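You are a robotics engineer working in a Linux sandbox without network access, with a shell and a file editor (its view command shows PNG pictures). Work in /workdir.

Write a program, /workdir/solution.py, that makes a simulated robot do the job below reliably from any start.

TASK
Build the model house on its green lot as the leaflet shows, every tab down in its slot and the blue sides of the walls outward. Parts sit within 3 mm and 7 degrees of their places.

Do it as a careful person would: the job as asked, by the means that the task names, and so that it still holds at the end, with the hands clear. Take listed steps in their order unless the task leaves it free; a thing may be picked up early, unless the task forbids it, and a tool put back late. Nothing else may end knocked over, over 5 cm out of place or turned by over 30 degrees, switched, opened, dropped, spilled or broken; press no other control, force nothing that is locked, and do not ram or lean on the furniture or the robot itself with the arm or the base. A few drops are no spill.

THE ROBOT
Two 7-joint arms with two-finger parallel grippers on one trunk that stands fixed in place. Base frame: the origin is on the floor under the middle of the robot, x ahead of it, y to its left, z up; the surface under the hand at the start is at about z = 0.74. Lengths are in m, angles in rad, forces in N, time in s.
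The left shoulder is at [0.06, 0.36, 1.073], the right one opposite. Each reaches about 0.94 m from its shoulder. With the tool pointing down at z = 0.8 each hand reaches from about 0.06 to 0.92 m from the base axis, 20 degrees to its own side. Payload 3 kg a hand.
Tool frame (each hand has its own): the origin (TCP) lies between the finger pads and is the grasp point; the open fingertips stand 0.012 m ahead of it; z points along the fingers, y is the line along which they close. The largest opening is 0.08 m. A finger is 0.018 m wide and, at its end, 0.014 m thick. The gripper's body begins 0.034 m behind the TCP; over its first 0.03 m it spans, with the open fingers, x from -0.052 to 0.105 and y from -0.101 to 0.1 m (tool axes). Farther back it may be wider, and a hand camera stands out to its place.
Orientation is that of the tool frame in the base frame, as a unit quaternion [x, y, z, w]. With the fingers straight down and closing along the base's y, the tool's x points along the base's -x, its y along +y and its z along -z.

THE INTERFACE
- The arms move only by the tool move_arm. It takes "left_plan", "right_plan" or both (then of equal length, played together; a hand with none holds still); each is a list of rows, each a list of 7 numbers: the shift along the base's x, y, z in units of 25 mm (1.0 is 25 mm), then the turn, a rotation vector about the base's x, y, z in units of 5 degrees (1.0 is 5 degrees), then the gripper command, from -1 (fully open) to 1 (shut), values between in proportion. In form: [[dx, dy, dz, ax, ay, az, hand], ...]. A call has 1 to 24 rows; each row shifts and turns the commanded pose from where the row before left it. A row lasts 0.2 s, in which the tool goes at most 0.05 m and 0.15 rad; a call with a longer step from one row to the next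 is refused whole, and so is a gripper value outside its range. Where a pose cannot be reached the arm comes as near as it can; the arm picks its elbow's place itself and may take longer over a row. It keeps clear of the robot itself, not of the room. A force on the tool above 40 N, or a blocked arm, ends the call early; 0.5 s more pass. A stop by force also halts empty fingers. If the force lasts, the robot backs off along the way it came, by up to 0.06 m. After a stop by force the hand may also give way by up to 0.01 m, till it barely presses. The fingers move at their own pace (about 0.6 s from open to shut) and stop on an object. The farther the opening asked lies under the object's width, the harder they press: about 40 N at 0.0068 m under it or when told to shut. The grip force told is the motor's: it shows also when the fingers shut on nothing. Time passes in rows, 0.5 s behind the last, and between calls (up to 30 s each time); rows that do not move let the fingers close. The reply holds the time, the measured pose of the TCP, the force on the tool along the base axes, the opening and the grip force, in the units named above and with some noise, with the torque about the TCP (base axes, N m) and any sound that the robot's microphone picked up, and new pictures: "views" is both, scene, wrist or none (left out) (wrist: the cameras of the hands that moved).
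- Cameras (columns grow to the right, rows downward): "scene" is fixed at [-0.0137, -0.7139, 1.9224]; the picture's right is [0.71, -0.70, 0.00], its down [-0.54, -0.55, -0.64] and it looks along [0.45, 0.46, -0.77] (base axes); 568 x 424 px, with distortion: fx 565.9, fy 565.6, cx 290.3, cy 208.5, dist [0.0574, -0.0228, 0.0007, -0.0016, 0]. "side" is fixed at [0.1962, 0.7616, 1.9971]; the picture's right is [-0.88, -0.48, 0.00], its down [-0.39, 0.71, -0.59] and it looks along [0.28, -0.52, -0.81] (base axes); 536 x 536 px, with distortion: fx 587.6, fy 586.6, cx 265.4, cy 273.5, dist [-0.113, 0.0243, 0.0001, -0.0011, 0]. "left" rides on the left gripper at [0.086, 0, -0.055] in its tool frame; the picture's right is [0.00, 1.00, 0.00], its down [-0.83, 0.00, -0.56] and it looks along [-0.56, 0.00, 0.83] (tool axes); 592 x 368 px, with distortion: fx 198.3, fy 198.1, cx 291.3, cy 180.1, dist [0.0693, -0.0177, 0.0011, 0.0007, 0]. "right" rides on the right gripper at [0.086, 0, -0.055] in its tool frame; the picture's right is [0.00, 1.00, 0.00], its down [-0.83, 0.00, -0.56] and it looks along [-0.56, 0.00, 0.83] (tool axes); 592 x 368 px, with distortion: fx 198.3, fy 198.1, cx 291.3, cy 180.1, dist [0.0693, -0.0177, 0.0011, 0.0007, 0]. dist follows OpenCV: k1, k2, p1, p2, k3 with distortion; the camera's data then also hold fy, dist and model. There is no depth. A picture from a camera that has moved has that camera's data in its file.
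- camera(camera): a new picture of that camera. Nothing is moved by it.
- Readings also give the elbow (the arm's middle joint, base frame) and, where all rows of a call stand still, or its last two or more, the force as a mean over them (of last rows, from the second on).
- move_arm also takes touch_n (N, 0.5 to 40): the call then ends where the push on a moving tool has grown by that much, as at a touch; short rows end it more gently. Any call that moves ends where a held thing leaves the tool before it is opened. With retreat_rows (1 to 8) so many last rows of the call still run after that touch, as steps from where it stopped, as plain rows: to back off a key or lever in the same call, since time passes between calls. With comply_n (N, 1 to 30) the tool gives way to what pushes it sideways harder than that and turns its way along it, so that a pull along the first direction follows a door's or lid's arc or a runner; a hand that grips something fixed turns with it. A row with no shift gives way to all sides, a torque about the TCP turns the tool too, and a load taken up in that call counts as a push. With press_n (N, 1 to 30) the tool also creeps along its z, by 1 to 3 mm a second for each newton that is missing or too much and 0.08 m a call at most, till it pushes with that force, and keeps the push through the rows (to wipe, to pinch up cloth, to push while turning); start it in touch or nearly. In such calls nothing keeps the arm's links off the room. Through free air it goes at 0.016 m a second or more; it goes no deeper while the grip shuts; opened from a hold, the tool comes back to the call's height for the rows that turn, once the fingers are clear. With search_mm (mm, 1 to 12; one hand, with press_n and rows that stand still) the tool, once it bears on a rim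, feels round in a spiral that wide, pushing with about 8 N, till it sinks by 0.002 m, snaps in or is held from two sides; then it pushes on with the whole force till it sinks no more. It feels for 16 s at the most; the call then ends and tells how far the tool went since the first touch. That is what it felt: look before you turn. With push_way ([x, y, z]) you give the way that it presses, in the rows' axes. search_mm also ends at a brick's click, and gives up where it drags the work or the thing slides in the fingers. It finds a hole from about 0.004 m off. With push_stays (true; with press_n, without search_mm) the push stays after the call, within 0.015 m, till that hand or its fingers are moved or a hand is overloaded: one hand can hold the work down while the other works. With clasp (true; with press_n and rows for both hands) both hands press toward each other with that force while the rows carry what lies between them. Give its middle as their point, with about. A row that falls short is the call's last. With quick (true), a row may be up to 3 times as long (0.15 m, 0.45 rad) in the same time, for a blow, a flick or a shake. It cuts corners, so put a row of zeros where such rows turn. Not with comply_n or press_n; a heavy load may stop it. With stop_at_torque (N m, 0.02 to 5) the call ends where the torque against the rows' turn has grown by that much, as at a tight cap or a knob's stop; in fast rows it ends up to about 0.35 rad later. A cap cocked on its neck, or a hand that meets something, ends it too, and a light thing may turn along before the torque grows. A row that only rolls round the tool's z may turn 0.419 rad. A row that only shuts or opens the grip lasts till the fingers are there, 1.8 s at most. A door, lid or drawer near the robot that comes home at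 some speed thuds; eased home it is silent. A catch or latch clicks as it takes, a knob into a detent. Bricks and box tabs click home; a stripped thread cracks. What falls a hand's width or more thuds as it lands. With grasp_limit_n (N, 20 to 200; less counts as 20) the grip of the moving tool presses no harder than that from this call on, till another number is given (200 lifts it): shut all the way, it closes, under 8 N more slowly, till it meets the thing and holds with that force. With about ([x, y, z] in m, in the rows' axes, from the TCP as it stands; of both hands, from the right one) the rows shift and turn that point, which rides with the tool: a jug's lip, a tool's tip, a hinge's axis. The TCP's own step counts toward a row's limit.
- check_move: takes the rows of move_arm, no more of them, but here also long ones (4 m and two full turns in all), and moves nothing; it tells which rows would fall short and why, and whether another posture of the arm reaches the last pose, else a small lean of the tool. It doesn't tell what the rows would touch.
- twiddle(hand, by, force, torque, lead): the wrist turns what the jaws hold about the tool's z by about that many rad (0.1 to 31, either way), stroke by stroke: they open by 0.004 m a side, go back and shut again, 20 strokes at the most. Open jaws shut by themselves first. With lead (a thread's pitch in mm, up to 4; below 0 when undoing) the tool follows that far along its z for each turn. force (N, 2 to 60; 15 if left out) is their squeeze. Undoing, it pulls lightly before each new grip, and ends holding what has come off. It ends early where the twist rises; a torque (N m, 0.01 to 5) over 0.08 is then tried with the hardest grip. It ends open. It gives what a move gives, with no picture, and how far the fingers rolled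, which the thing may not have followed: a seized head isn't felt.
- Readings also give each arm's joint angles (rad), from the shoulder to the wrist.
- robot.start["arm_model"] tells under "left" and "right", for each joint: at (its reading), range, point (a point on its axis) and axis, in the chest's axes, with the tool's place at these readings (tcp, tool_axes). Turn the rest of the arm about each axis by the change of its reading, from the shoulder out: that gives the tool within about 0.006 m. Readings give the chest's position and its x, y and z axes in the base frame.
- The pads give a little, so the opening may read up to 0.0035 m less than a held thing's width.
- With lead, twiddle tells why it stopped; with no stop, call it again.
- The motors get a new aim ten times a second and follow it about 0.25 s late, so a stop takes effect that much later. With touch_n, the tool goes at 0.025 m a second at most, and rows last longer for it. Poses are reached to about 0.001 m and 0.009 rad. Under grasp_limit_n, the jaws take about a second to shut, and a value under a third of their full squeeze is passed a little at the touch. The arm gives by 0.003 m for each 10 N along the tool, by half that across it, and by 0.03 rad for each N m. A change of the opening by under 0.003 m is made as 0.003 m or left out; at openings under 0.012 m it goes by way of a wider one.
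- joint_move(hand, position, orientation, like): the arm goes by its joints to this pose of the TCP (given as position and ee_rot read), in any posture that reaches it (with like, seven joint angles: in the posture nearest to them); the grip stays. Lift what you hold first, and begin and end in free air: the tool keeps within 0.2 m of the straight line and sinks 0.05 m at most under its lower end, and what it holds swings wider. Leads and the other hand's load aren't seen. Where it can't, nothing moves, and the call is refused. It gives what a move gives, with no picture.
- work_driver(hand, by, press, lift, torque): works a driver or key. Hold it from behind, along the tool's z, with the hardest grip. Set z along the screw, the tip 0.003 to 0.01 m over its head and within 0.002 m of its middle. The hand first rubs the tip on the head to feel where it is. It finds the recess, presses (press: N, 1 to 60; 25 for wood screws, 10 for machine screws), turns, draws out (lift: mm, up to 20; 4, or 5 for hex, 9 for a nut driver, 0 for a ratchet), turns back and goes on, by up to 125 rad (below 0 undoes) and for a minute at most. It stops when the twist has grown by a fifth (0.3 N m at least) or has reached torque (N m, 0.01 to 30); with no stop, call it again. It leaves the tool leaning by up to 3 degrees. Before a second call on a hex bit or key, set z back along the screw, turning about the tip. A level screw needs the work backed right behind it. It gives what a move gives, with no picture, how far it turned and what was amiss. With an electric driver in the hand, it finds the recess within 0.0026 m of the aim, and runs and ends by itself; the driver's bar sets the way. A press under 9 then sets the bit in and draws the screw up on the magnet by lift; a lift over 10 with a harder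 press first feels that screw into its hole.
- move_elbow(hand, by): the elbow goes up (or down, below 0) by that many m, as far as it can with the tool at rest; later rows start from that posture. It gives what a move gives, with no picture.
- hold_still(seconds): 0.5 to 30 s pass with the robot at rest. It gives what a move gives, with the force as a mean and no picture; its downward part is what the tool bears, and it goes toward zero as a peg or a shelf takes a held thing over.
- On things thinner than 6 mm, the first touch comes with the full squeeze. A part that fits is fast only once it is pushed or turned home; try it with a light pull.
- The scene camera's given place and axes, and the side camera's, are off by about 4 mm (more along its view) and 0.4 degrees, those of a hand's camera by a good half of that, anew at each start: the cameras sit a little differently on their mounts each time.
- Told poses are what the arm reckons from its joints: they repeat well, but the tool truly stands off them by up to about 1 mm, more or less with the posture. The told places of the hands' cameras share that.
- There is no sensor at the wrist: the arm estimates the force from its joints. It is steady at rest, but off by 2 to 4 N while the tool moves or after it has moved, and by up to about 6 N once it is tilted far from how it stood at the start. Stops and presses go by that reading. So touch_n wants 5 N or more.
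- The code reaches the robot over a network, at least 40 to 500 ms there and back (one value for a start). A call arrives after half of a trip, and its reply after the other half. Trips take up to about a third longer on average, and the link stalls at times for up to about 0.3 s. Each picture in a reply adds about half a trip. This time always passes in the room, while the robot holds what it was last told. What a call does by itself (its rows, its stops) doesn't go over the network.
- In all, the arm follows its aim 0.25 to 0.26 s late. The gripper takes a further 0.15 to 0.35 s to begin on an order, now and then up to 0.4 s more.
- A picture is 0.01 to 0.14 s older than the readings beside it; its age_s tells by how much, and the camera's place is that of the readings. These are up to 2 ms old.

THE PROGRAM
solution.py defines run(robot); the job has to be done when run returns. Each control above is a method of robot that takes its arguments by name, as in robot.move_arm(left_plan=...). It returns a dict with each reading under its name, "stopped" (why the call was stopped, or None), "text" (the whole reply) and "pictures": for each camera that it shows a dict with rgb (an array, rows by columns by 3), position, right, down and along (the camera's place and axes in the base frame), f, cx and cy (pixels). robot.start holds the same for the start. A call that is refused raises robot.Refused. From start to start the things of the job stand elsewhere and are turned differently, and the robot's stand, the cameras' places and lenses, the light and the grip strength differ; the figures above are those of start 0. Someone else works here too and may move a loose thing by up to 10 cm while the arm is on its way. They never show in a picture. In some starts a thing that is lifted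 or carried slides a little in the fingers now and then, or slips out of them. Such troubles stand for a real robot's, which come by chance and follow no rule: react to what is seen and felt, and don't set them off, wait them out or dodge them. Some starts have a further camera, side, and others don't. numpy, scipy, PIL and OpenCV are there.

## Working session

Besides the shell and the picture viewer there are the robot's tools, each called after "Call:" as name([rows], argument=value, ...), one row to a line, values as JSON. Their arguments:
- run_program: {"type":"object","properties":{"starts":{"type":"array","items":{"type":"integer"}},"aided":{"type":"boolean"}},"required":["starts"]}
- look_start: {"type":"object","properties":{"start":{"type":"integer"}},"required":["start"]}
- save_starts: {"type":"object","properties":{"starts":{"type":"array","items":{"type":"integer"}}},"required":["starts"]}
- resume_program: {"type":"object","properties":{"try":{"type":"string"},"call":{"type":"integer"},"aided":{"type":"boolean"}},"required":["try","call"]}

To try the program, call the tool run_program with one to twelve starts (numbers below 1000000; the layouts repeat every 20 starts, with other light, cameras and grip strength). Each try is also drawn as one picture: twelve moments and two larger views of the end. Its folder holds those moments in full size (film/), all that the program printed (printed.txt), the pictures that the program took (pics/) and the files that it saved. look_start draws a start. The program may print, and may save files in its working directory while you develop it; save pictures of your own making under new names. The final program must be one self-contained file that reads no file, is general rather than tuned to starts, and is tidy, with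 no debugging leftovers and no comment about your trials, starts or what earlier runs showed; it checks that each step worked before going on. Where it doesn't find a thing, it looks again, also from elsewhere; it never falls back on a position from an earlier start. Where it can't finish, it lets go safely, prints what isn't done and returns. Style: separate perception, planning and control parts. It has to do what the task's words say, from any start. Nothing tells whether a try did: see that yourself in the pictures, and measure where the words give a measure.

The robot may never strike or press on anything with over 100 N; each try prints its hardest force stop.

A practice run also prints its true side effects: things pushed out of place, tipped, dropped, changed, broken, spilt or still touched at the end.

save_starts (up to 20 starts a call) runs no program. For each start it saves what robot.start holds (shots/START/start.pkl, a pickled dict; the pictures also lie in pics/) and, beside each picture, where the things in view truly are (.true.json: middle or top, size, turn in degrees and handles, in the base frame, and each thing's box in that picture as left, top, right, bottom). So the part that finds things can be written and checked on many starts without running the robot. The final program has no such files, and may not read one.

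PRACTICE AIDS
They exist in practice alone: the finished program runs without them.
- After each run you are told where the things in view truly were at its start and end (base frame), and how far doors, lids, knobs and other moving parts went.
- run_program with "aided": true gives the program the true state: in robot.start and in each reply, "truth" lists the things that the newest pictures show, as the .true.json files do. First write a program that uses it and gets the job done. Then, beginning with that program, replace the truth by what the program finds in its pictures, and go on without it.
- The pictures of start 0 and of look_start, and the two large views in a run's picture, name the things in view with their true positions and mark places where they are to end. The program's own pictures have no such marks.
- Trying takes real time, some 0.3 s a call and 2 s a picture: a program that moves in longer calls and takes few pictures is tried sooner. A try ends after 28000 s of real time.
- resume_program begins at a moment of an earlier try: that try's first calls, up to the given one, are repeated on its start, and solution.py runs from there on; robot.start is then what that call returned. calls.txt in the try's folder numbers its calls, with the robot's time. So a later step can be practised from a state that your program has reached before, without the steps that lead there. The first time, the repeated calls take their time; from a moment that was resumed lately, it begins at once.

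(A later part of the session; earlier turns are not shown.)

View /workdir/v/a.png

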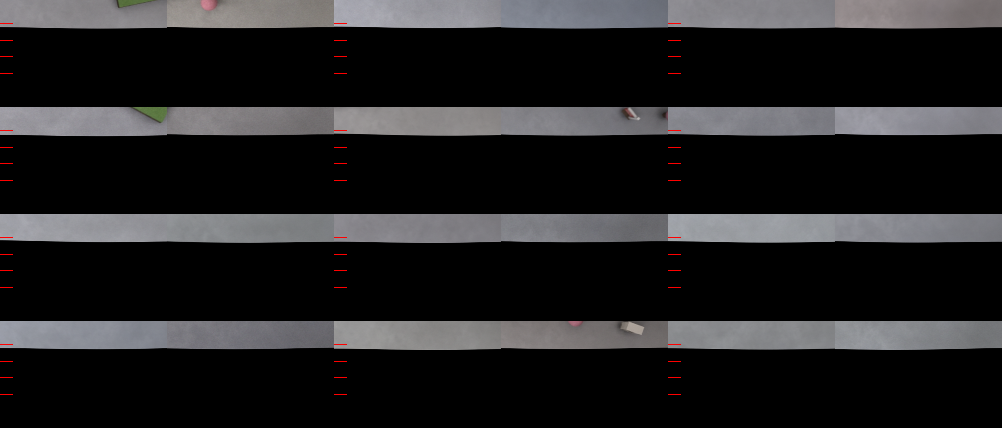

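```bash
cd /workdir && wc -l src/* dev/*.py
```

```text
   210 src/a_geometry.py
   305 src/b_kit.py
   702 src/c_perception.py
   551 src/d_planning.py
   148 src/e_control.py
   375 src/f_job.py
    33 dev/base.py
    76 dev/collect.py
    59 dev/data.py
    96 dev/hooks.py
    76 dev/lotfit.py
     7 dev/ls.py
    20 dev/meas.py
    13 dev/mkworld.py
    33 dev/replay.py
     7 dev/s7.py
    12 dev/sheet.py
  2291 dev/sol.py
     6 dev/t1.py
    15 dev/t10.py
     8 dev/t11.py
     8 dev/t2.py
    22 dev/t3.py
     8 dev/t4.py
    23 dev/t5.py
    10 dev/t6.py
    14 dev/t7.py
    41 dev/t8.py
    16 dev/t9.py
    13 dev/top.py
    24 dev/util.py
  5222 total
```

```bash
cd /workdir && cat src/a_geometry.py src/b_kit.py
```

```text
"""Builds the model house on its lot with two arms.

Sections: geometry, the kit, perception, planning, control, the job.
Poses are 4 x 4 matrices in the base frame, in metres; shapes are written in millimetres.
"""
import itertools
from functools import cached_property, lru_cache
from types import SimpleNamespace

import cv2
import numpy as np
from scipy.spatial import ConvexHull
from scipy.spatial.transform import Rotation

cv2.setNumThreads(1)

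# =============================================================================================
# Geometry
# =============================================================================================

MM = 0.001
DEG = np.pi / 180
EX, EY, EZ = np.eye(3)


def unit(v):
    v = np.asarray(v, float)
    return v / np.maximum(np.linalg.norm(v, axis=-1, keepdims=True), 1e-12)


def dot(a, b):
    return (a * b).sum(-1)


def pose(rotation=None, position=None):
    T = np.eye(4)
    if rotation is not None:
        T[:3, :3] = rotation
    if position is not None:
        T[:3, 3] = position
    return T


def frames(across, along, positions):
    """Many poses at once, from their y axes, z axes and origins."""
    across, along, positions = np.broadcast_arrays(across, along, positions)
    T = np.zeros(along.shape[:-1] + (4, 4))
    T[..., :3, :], T[..., 3, 3] = np.stack([np.cross(across, along), across, along, positions], -1), 1
    return T


def shift(*vector):
    return pose(position=np.hstack(vector))


def turn(axis, angle=1.0):
    return pose(cv2.Rodrigues(np.asarray(axis, float) * angle)[0])


def inverse(T):
    return pose(T[:3, :3].T, -T[:3, :3].T @ T[:3, 3])


def apply(T, points):
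    return points @ T[:3, :3].T + T[:3, 3]


def rotvec(R):
    return Rotation.from_matrix(R[:3, :3]).as_rotvec()


def bring(a, b):
    """The smallest turn that brings direction a onto direction b."""
    axis = np.cross(a, b)
    if np.linalg.norm(axis) < 1e-9:
        axis = np.cross(a, [0.6, 0.8, 0.0] if abs(a[2]) > 0.5 else EZ)
    return turn(unit(axis), np.arccos(np.clip(np.dot(unit(a), unit(b)), -1, 1)))


def angle_between(A, B):
    return np.arccos(np.clip(((A[:3, :3] * B[:3, :3]).sum() - 1) / 2, -1, 1))


def distance_between(A, B):
    return np.linalg.norm(A[:3, 3] - B[:3, 3])


def heading(T):
    return np.arctan2(T[1, 0], T[0, 0])


def flat_pose(x, y, z, yaw):
    return shift(x, y, z) @ turn(EZ, yaw)


def nudge(T, step):
    """The pose shifted by step[:3] and turned about its own origin by step[3:]."""
    return pose(turn(step[3:])[:3, :3] @ T[:3, :3], T[:3, 3] + step[:3])


def difference(A, B):
    """The step that nudges B into A."""
    return np.r_[A[:3, 3] - B[:3, 3], rotvec(A[:3, :3] @ B[:3, :3].T)]


def between(A, B, stride, swing):
    """Poses on the straight way from A (left out) to B, at most stride and swing apart."""
    step = difference(B, A)
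    count = int(max(1, np.ceil(np.linalg.norm(step[:3]) / stride), np.ceil(np.linalg.norm(step[3:]) / swing)))
    return [nudge(A, step * (k + 1) / count) for k in range(count)]


def along_line(a, b, spacing):
    count = max(1, int(round(np.linalg.norm(b - a) / spacing)))
    return a + (np.arange(count)[:, None] + 0.5) / count * (b - a)


def sphere_points(count):
    steps = np.arange(count) + 0.5
    height, angle = 1 - 2 * steps / count, steps * np.pi * (1 + 5 ** 0.5)
    return np.c_[np.sqrt(1 - height ** 2) * np.cos(angle), np.sqrt(1 - height ** 2) * np.sin(angle), height]


class Solid:
    """A convex polyhedron, given by its corners in millimetres."""

    def __init__(self, corners, paint=None, rounded=False):
        hull = ConvexHull(np.asarray(corners, float) * MM)
        self.points = hull.points[hull.vertices]
        self.rounded = rounded
        planes = []
        for plane in hull.equations:
            if not planes or np.abs(np.array(planes) - plane).max(1).min() > 1e-6:
                planes.append(plane)
        self.planes = np.array(planes)
        self.faces, self.sides = [], {}
        for k, plane in enumerate(self.planes):
            ring = np.flatnonzero(np.abs(self.points @ plane[:3] + plane[3]) < 1e-7)
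            spokes = self.points[ring] - self.points[ring].mean(0)
            ring = ring[np.argsort(np.arctan2(spokes @ np.cross(plane[:3], spokes[0]), spokes @ spokes[0]))]
            self.faces.append(ring)
            for a, b in zip(ring, np.roll(ring, -1)):
                self.sides.setdefault((min(a, b), max(a, b)), []).append(k)
        self.paints = [paint(plane[:3]) if callable(paint) else paint for plane in self.planes]

    def wire(self, spacing):
        """Corners and points along the edges."""
        lines = [along_line(self.points[a], self.points[b], spacing) for a, b in self.sides
                 if np.linalg.norm(self.points[a] - self.points[b]) > spacing]
        return np.vstack([self.points] + lines)


class Body:
    """A union of convex solids, for tests of clearance and of sight."""

    def __init__(self, solids, spacing=5 * MM):
        self.solids = solids
        self.planes = np.vstack([s.planes for s in solids]).astype(np.float32)
        self.firsts = np.cumsum([0] + [len(s.planes) for s in solids[:-1]])
        self.corners = np.vstack([s.points for s in solids])
        self.wire = np.vstack([s.wire(spacing) for s in solids])
        self.low, self.high = self.corners.min(0), self.corners.max(0)
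        self.middle = (self.low + self.high) / 2
        self.radius = np.linalg.norm(self.corners - self.middle, axis=1).max()

    def heights(self, points):
        return self.planes[:, :3] @ points.T.astype(np.float32) + self.planes[:, 3:]

    def distance(self, points):
        """Signed distance of points (in the body's frame) from it; never overestimated."""
        return np.maximum.reduceat(self.heights(points), self.firsts).min(0)

    def nearest(self, points, within):
        near = ((points > self.low - within) & (points < self.high + within)).all(1)
        return min(within, self.distance(points[near]).min()) if near.any() else within

    def hides(self, points, eye, slack=0.25 * MM):
        """Which points the body hides from the eye (both in the body's frame)."""
        start = self.heights(points) + slack
        fall = start - (self.heights(eye[None]) + slack)
        crossing = start / np.where(np.abs(fall) < 1e-9, 1e-9, fall)
        enter = np.maximum.reduceat(np.where(fall > -1e-9, crossing, 0), self.firsts)
        leave = np.minimum.reduceat(np.where(fall > -1e-9, 1, crossing), self.firsts)
        return (np.maximum(enter, 0) < np.minimum(leave, 1)).any(0)


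def gap(body_a, pose_a, body_b, pose_b, within=0.03):
    """Clearance between two placed bodies, told up to `within`; below zero where they overlap."""
    relative = inverse(pose_b) @ pose_a
    middle = apply(relative, body_a.middle)
    if np.linalg.norm(middle - np.clip(middle, body_b.low, body_b.high)) > body_a.radius + within:
        return within
    return min(body_b.nearest(apply(relative, body_a.wire), within),
               body_a.nearest(apply(inverse(relative), body_b.wire), within))


def box(x, y, z):
    """Corners of a box; each argument is a span or a half-width."""
    return list(itertools.product(*[(-s, s) if np.isscalar(s) else s for s in (x, y, z)]))


def slab(outline, y):
    """Corners of an outline in the x-z plane, drawn out along y."""
    return [(x, side, z) for x, z in outline for side in ((-y, y) if np.isscalar(y) else y)]


def lathe(profile, sides=16):
    """Corners of a profile of (radius, height) pairs, spun about z."""
    angles = np.arange(sides) * 2 * np.pi / sides
    return [(r * np.cos(a), r * np.sin(a), z) for r, z in profile for a in angles]


# =============================================================================================
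# The kit: shapes, colours, grips and places
# =============================================================================================

(ANYTHING, TABLE, WHITE, BLUE, GLASS, RED, WOOD, FLOOR, LAWN, SOIL, SLOT, SLATE, PINK, LEAF, BARK,
 PAPER, BRICK) = range(17)

HALF_TURN = [np.eye(4), turn(EZ, np.pi)]
ANY_TURN = [turn(EZ, k * 15 * DEG) for k in range(24)]
TAB_DEPTH = 8 * MM


class Polygon:
    """A flat convex patch of paint; its points run anticlockwise round its normal."""

    def __init__(self, points, normal, paint):
        spokes = points - points.mean(0)
        order = np.argsort(np.arctan2(spokes @ np.cross(normal, spokes[0]), spokes @ spokes[0]))
        self.points, self.normal, self.paint = points[order], np.asarray(normal, float), paint

    def covers(self, points):
        inward = np.cross(self.normal, np.roll(self.points, -1, 0) - self.points)
        inside = (points @ inward.T >= (inward * self.points).sum(1)).all(1)
        return inside & (np.abs((points - self.points[0]) @ self.normal) < 1e-6)


def decal(paint, normal, corners):
    return Polygon(np.unique(np.array(corners, float), axis=0) * MM, normal, paint)


def marking(paint, x, y, length, width):
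    return decal(paint, EZ, box((x - length / 2, x + length / 2), (y - width / 2, y + width / 2), 0))


def hole(x, y):
    return decal(SLOT, EZ, np.array(lathe([(4.1, 0)], 12)) + (x, y, 0))


class Kind:
    """One kind of thing, in its own frame: the origin is on the plane it sits on, tabs point down.

    twins:  the turns after which it looks and fits the same
    grips:  (point, closing axis, width) in millimetres
    berths: (kind's name, pose) of the slots it offers to other things
    leans:  poses short of its seat in which it may be let go, where the hand has no room otherwise
    """

    def __init__(self, name, solids, decals=(), twins=(np.eye(4),), grips=(), berths=(), leans=(), spacing=5 * MM):
        self.name, self.twins, self.grips, self.berths, self.leans = name, np.array(twins), grips, berths, leans
        self.body = Body(solids, spacing)
        self.faces = [Polygon(s.points[ring], s.planes[k, :3], s.paints[k])
                      for s in solids for k, ring in enumerate(s.faces)]
        self.decals = list(decals)

    @cached_property
    def outline(self):
        """Samples along every visible edge: point, direction, both faces' normals, paint, length."""
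        rows = []
        spacing = np.clip(self.body.radius / 25, 2 * MM, 6 * MM)

        def add(a, b, normal, beyond, paint, rounded):
            for point in along_line(a, b, spacing):
                length = np.linalg.norm(b - a) / max(1, round(np.linalg.norm(b - a) / spacing))
                rows.append(np.r_[point, unit(b - a), normal, beyond, paint, length, rounded])

        for solid in self.body.solids:
            for k, ring in enumerate(solid.faces):
                for a, b in zip(ring, np.roll(ring, -1)):
                    other = sum(solid.sides[min(a, b), max(a, b)]) - k
                    add(solid.points[a], solid.points[b], solid.planes[k, :3], solid.planes[other, :3],
                        solid.paints[k], solid.rounded)
        rows = np.array(rows)
        past_edge = rows[:, :3] + 0.3 * MM * np.cross(rows[:, 3:6], rows[:, 6:9]) - 0.05 * MM * rows[:, 6:9]
        past_other = rows[:, :3] - 0.3 * MM * np.cross(rows[:, 3:6], rows[:, 9:12]) - 0.05 * MM * rows[:, 9:12]
        exposed = (self.body.distance(past_edge) > 0) & ((self.body.distance(past_other) > 0) | (rows[:, 14] > 0))
        rows = list(rows[exposed])
        for patch in self.decals:
            for a, b in zip(patch.points, np.roll(patch.points, -1, 0)):
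                if patch.paint != GLASS:
                    add(a, b, patch.normal, -patch.normal, patch.paint, False)
        rows = np.array(rows)
        return SimpleNamespace(point=rows[:, :3], tangent=rows[:, 3:6], normal=rows[:, 6:9], beyond=rows[:, 9:12],
                               paint=rows[:, 12].astype(int), length=rows[:, 13], rounded=rows[:, 14] > 0)

    @cached_property
    def skin(self):
        """Samples spread evenly over the surface, in random order, and from where each is seen."""
        count, rng = 1500, np.random.default_rng(0)
        fans = [(face, k) for face in self.faces for k in range(1, len(face.points) - 1)]
        triangles = np.array([face.points[[0, k, k + 1]] for face, k in fans])
        areas = np.cumsum(np.linalg.norm(np.cross(*np.moveaxis(triangles[:, 1:] - triangles[:, :1], 1, 0)), axis=1)) / 2
        steps = rng.permutation(count) + 0.5
        chosen = np.searchsorted(areas, steps / count * areas[-1])
        reach, side = np.sqrt(steps * 0.7548777 % 1), steps * 0.5698403 % 1
        weights = np.c_[1 - reach, reach * side, reach * (1 - side)]
        points = np.einsum('nk,nkd->nd', weights, triangles[chosen])
        normals = np.array([face.normal for face, _ in fans])[chosen]
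        paints = np.array([face.paint for face, _ in fans])[chosen]
        for patch in self.decals:
            paints[patch.covers(points)] = patch.paint
        bare = self.body.distance(points + 0.1 * MM * normals) > 0
        points, normals = points[bare], normals[bare]
        seen = np.array([(normals @ way < 0.05) | ~self.body.hides(points + 0.3 * MM * normals, 10 * way)
                         for way in SIGHT_LINES])
        return SimpleNamespace(point=points.astype(np.float32), normal=normals.astype(np.float32),
                               paint=paints[bare], seen=seen, area=areas[-1] * bare.mean())

    @cached_property
    def rests(self):
        """Orientations in which it can lie on a level surface, upright first."""
        hull = Solid(self.body.corners / MM)
        weight = self.skin.point.mean(0)
        downs = [-EZ]
        for plane, ring in zip(hull.planes, hull.faces):
            foot = weight - (weight @ plane[:3] + plane[3]) * plane[:3]
            face = Polygon(hull.points[ring], plane[:3], None)
            alike = self.twins[:, :3, :3] @ plane[:3] @ np.array(downs).T
            if face.covers(foot[None])[0] and alike.max() < np.cos(9 * DEG):
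                downs.append(plane[:3])
        return [bring(down, -EZ) for down in downs]


class Thing:
    """A thing of some kind; its pose is None while its whereabouts are not known."""

    def __init__(self, kind, at=None):
        self.kind, self.pose = kind, at

    @property
    def middle(self):
        return apply(self.pose, self.kind.body.middle)


SIGHT_LINES = sphere_points(80)


def place(x, y, yaw=0, z=0):
    return flat_pose(x * MM, y * MM, z * MM, yaw * DEG)


def tab(x, length, width, paint):
    spans = [((x - length / 2 + inset, x + length / 2 - inset), width / 2 - inset, z)
             for inset, z in ((0, (-6.8, 0)), (1, (-8, -8)))]
    return Solid(box(*spans[0]) + box(*spans[1]), paint)


def siding(normal):
    return BLUE if normal[1] < -0.9 else WHITE


def window(x, width, z=(22, 44)):
    return decal(GLASS, -EY, box((x - width / 2, x + width / 2), (-3, -3), z))


def doorway(x):
    return [decal(WOOD, side * EY, box((x - 8, x + 8), (3 * side, 3 * side), (0, 38))) for side in (-1, 1)]


def wall_grips(xs, half_length, height, tabs, thickness=6):
    """Across the faces near every rim, and from the top edge to the bottom edge."""
    ends = [(side * (half_length - 7), height / 2) for side in (-1, 1)]
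    faces = [((x, 0, z), EY, thickness) for x, z in [(x, z) for x in xs for z in (height - 6, 5)] + ends]
    bottoms = [-8 if any(abs(x - middle) < length / 2 + 7 for middle, length in tabs) else 0 for x in xs]
    return faces + [((x, 0, (height + low) / 2), EZ, height - low) for x, low in zip(xs, bottoms)]


def round_grips(levels):
    return [((0, 0, z), spin[:3, 0], width) for z, width in levels for spin in ANY_TURN[:12]]


def tree(name, crown, paint, levels):
    stem = [Solid(lathe(profile, 12), BARK, rounded=True) for profile in
            ([(3, -8), (4, -7), (4, crown[0][1] + 1)], [(8.1, 0), (8.1, 1), (4.5, 4)])]
    return Kind(name, stem + [Solid(lathe(crown), paint, rounded=True)], twins=ANY_TURN,
                grips=round_grips(levels))


def outer_wall(name, tabs, decals):
    return Kind(name, [Solid(box(83.5, 3, (0, 55)), siding)] + [tab(x, length, 6, WHITE) for x, length in tabs],
                decals, grips=wall_grips((0, -15, 15, -35, 35, -55, 55, -72, 72), 83.5, 55, tabs))


def roof_solids():
    def plate(x, near, far):
        return Solid([(a, y, 82 - 0.49 * abs(y) + up) for a in x for y in (near, far) for up in (0, 3.5)], SLATE)

    plates = [plate(x, side * near, side * 67) for side in (-1, 1) for x, near in (((-100, 90), 0), ((90, 100), 13))]
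    ribs = [Solid([(x + side, y, z) for side in (-1.5, 1.5) for y, z in ((-30, 67.5), (30, 67.5), (0, 82.2))], WOOD)
            for x in (-81, 81)]
    return plates + ribs + [Solid(box(45, 7, (82, 98)), SLATE)]


HALL = Kind(
    'hall wall',
    [Solid(box(83.4, 3, (0, 25.5)), WHITE), tab(0, 100, 6, WHITE)]
    + [Solid(box(x, 3, (25.5, 52)), WHITE) for x in ((-83.4, -35.6), 28.4, (35.6, 83.4))],
    doorway(0), HALF_TURN, wall_grips((0, -15, 15, -55, 55, -72, 72), 83.4, 52, [(0, 100)]))
CROSS = Kind(
    'cross wall',
    [Solid(box(48.4, 3, (26, 52)), WHITE), tab(-27, 22, 6, WHITE), tab(27, 22, 6, WHITE)]
    + [Solid(box(x, 3, (0, 26)), WHITE) for x in ((-48.4, -3.6), (3.6, 48.4))],
    doorway(-27) + doorway(27), HALF_TURN, wall_grips((-19, 19, -28, 28, -38, 38), 48.4, 52, [(-27, 22), (27, 22)]))
WINDOW_WALL = outer_wall('window wall', [(0, 120)], [window(-55, 24), window(0, 24), window(55, 24)])
DOOR_WALL = outer_wall('door wall', [(-45, 50), (45, 50)],
                       [window(-68, 14), window(36, 56, (17, 44)),
                        decal(RED, -EY, box((-43, -27), (-3, -3), (0, 39)))])
GABLE = Kind(
    'gable', [Solid(slab([(-55, 0), (55, 0), (55, 55), (0, 82), (-55, 55)], 3), siding), tab(0, 80, 6, WHITE)],
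    [window(-32, 18), window(32, 18)],
    grips=[((x, 0, z), EY, 6) for x in (0, -14, 14, -30, 30, -46, 46) for z in (75 - 0.49 * abs(x), 5)]
    + [((x, 0, 28), EY, 6) for x in (-48, 48)] + [((x, 0, 31), EZ, 62) for x in (-50, 50)])
FENCE = Kind(
    'fence',
    [Solid(box(50, 2.5, z), WHITE) for z in ((0, 4), (14, 18))] + [tab(0, 80, 5, WHITE)]
    + [Solid(box((x - 1.7, x + 1.7), 2.5, (4, 24)), WHITE) for x in np.linspace(-48.3, 48.3, 15)],
    twins=HALF_TURN, grips=wall_grips((0, -14, 14, -28, 28, -41, 41), 50, 24, [(0, 80)], 5),
    leans=[turn(EX, lean * DEG) @ shift(0, 0, 3.5 * MM) for lean in (7, 10)])
CHIMNEY = Kind(
    'chimney', [Solid(box(9, 12, (0, 104)), BRICK), tab(0, 12, 18, BRICK)], twins=HALF_TURN,
    grips=[((0, 0, z), axis, width) for z in (96, 84, 68, 50, 30, 12) for axis, width in ((EX, 18), (EY, 24))])
PORCH = Kind(
    'porch',
    [Solid(box(20, 11, (0, 4)), WHITE), Solid(box(21, 11, (39, 45)), WHITE), tab(0, 28, 12, WHITE)]
    + [Solid(box(x, 10, (4, 39)), WHITE) for x in ((-19, -15), (15, 19))],
    twins=HALF_TURN,
    grips=[((0, y, 41), EX, 42) for y in (0, -5, 5)] + [((0, 0, 21), EX, 38), ((0, 0, 3), EX, 40), ((0, 0, 18.5), EZ, 53)]
    + [((x, 0, z), EY, 22) for x in (0, -13, 13) for z in (41, 3)])
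SIGN = Kind(
    'sign',
    [Solid(box(17, 7, (0, 3)), BARK), tab(0, 28, 8, BARK), Solid(box((-15.5, -10.5), 2.5, (3, 48)), WHITE),
     Solid(box((-10.5, 23), 2.5, (39, 44)), WHITE), Solid(box((-5, 23), 1.5, (19, 39)), RED)],
    grips=[((3.75, 0, z), EX, 38.5) for z in (38, 28)] + [((x, 0, 39), EY, 5) for x in (-4, 12)]
    + [((-13, 0, 24), EY, 5), ((0, 0, 1), EX, 34), ((0, 0, 1), EY, 14), ((4, 0, 18), EZ, 52)])
CHERRY = tree('cherry tree', [(21.4 * np.sin(a), 39 - 21.2 * np.cos(a)) for a in np.linspace(0.2, 2.94, 9)], PINK,
              [(39, 42)])
CYPRESS = tree('cypress', [(8, 12), (13.1, 22), (13.1, 50), (9, 70), (2, 88)], LEAF,
               [(46, 26), (36, 26), (26, 26), (56, 26), (64, 23)])
ROOF = Kind(
    'roof', roof_solids(),
    grips=[((x, 0, 93), EY, 14) for x in (0, -18, 18, -34, 34)]
    + [((x, side * y, 83.75 - 0.49 * y), unit([0, side * 0.49, 1]), 3.2)
       for x, y in ((0, 60), (-55, 60), (55, 60), (-92, 45), (92, 45)) for side in (-1, 1)]
    + [((x, 0, 72), EX, 3) for x in (-81, 81)])

# The leaflet's steps in order: the part, its place on the lot, and the side (x, y in the lot's
# frame) from which it is brought in so that it does not graze its neighbours on the way down.
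LEAFLET_STEPS = [
    (HALL, place(-10, 30), (0, 0)),
    (CROSS, place(-42, 30, 90), (0, 0)),
    (CROSS, place(22, 30, 90), (0, 0)),
    (WINDOW_WALL, place(-10, 82, 180), (0, 1)),
    (DOOR_WALL, place(-10, -22), (0, -1)),
    (GABLE, place(-97, 30, -90), (-1, 0)),
    (GABLE, place(77, 30, 90), (1, 0)),
    (PORCH, place(-45, -38), (0, -1)),
    (CHIMNEY, place(90.5, 30), (1, 0)),
    (ROOF, place(-10, 30), (0, 0)),
    (CHERRY, place(120, -60), (0, 0)),
    (CYPRESS, place(-128, 70), (-1, 0)),
    (CYPRESS, place(-128, 22), (-1, 0)),
    (SIGN, place(-114, -72), (0, 0)),
    (FENCE, place(30, -90), (0, 0)),
]

LOT_HEIGHT = 21.4 * MM
LOT = Kind(
    'lot', [Solid(box(150, 105, (-8, 0)), LAWN), Solid(box(152, 107, (-21.4, -8)), SOIL)],
    [marking(FLOOR, -10, 30, 180, 110), marking(WHITE, -45, -76.75, 24, 56.5)]
    + [marking(SLOT, *slot) for slot in (
        (-10, 30, 100, 6), (-42, 57, 6, 22), (22, 57, 6, 22), (-42, 3, 6, 22), (22, 3, 6, 22), (-10, 82, 120, 6),
        (-55, -22, 50, 6), (35, -22, 50, 6), (-97, 30, 6, 80), (77, 30, 6, 80), (90.5, 30, 12, 18),
        (-45, -38, 28, 12), (-114, -72, 28, 8), (30, -90, 80, 5))]
    + [hole(-128, 70), hole(-128, 22), hole(120, -60)],
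    berths=[(kind.name, at) for kind, at, _ in LEAFLET_STEPS])

RACK_ORDER = [HALL, CROSS, CROSS, WINDOW_WALL, DOOR_WALL, GABLE, GABLE, FENCE]
RACK_SLOTS = [place(0, (k - 3.5) * 34) for k in range(len(RACK_ORDER))]
RACK = Kind('rack', [Solid(box(89, 138, (-16, 0)), WOOD)], twins=HALF_TURN,
            berths=[(kind.name, slot) for kind in dict.fromkeys(RACK_ORDER) for slot in RACK_SLOTS])
STRIP = Kind('strip', [Solid(box(150, 30, (-16, 0)), WOOD)],
             [marking(SLOT, -72, 0, 12, 28), marking(SLOT, 134, 11, 8, 28), hole(-16, 0), hole(32, 0), hole(86, 0)], berths=[('chimney', place(-125, 0)), ('porch', place(-72, 0, 90))]
             + [(name, place(x, 0)) for name in ('cherry tree', 'cypress') for x in (-16, 32, 86)])
STAND = Kind('leaflet', [Solid(slab([(-150, 0), (-150, 4), (0, 263), (150, 4), (150, 0)], 210), PAPER)],
             twins=HALF_TURN, spacing=15 * MM)
SHEET_FOOT = Kind('foot of the leaflet', [Solid(slab([(-150, 4), (-149, 4), (-105, 82), (-104, 82)], 210), PAPER)])

# The robot's own shape. The hand is in the tool frame; a finger's frame is on its pad; the wrist's
# z is the sixth joint's axis; a limb's z runs from its far joint back to its near one.
PALM = Kind('hand', [Solid(corners, ANYTHING) for corners in (
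    box(17, 101, (-100, -34)), box(17, 60, (-34, -34)) + box(32, 45, (-105, -85)), box((-52, -17), 16, (-80, -45)),
    box((76, 110), 15, (-84, -50)), slab([(30, -100), (30, -84), (80, -64), (80, -84)], 15),
    lathe([(46, -260), (46, -105)], 10), lathe([(88, -156), (88, -112)], 10))], spacing=8 * MM)
FINGER = Kind('finger', [Solid(corners, ANYTHING) for corners in (
    box(9, (0, 14), (-6, 12)), box(9, (0, 14), (-6, -6)) + box(10.5, (10, 26), (-22, -22)),
    box(10.5, (10, 26), (-34, -22)))], spacing=4 * MM)
WRIST = Kind('wrist', [Solid(lathe([(40, -110), (60, -55), (60, 55), (40, 110)], 10), ANYTHING)], spacing=20 * MM)
LIMB = Kind('limb', [Solid(lathe([(55, 0), (68, 120), (68, 400), (40, 450)], 10), ANYTHING)], spacing=20 * MM)

CAMERA_ON_TOOL = pose(np.array([[0, 1, 0], [-0.8263, 0, -0.5631], [-0.5631, 0, 0.8263]]).T, [0.086, 0, -0.055])


def fingers(tool, opening):
    return [Thing(FINGER, tool @ side @ shift(0, opening / 2, 0)) for side in HALF_TURN]
```

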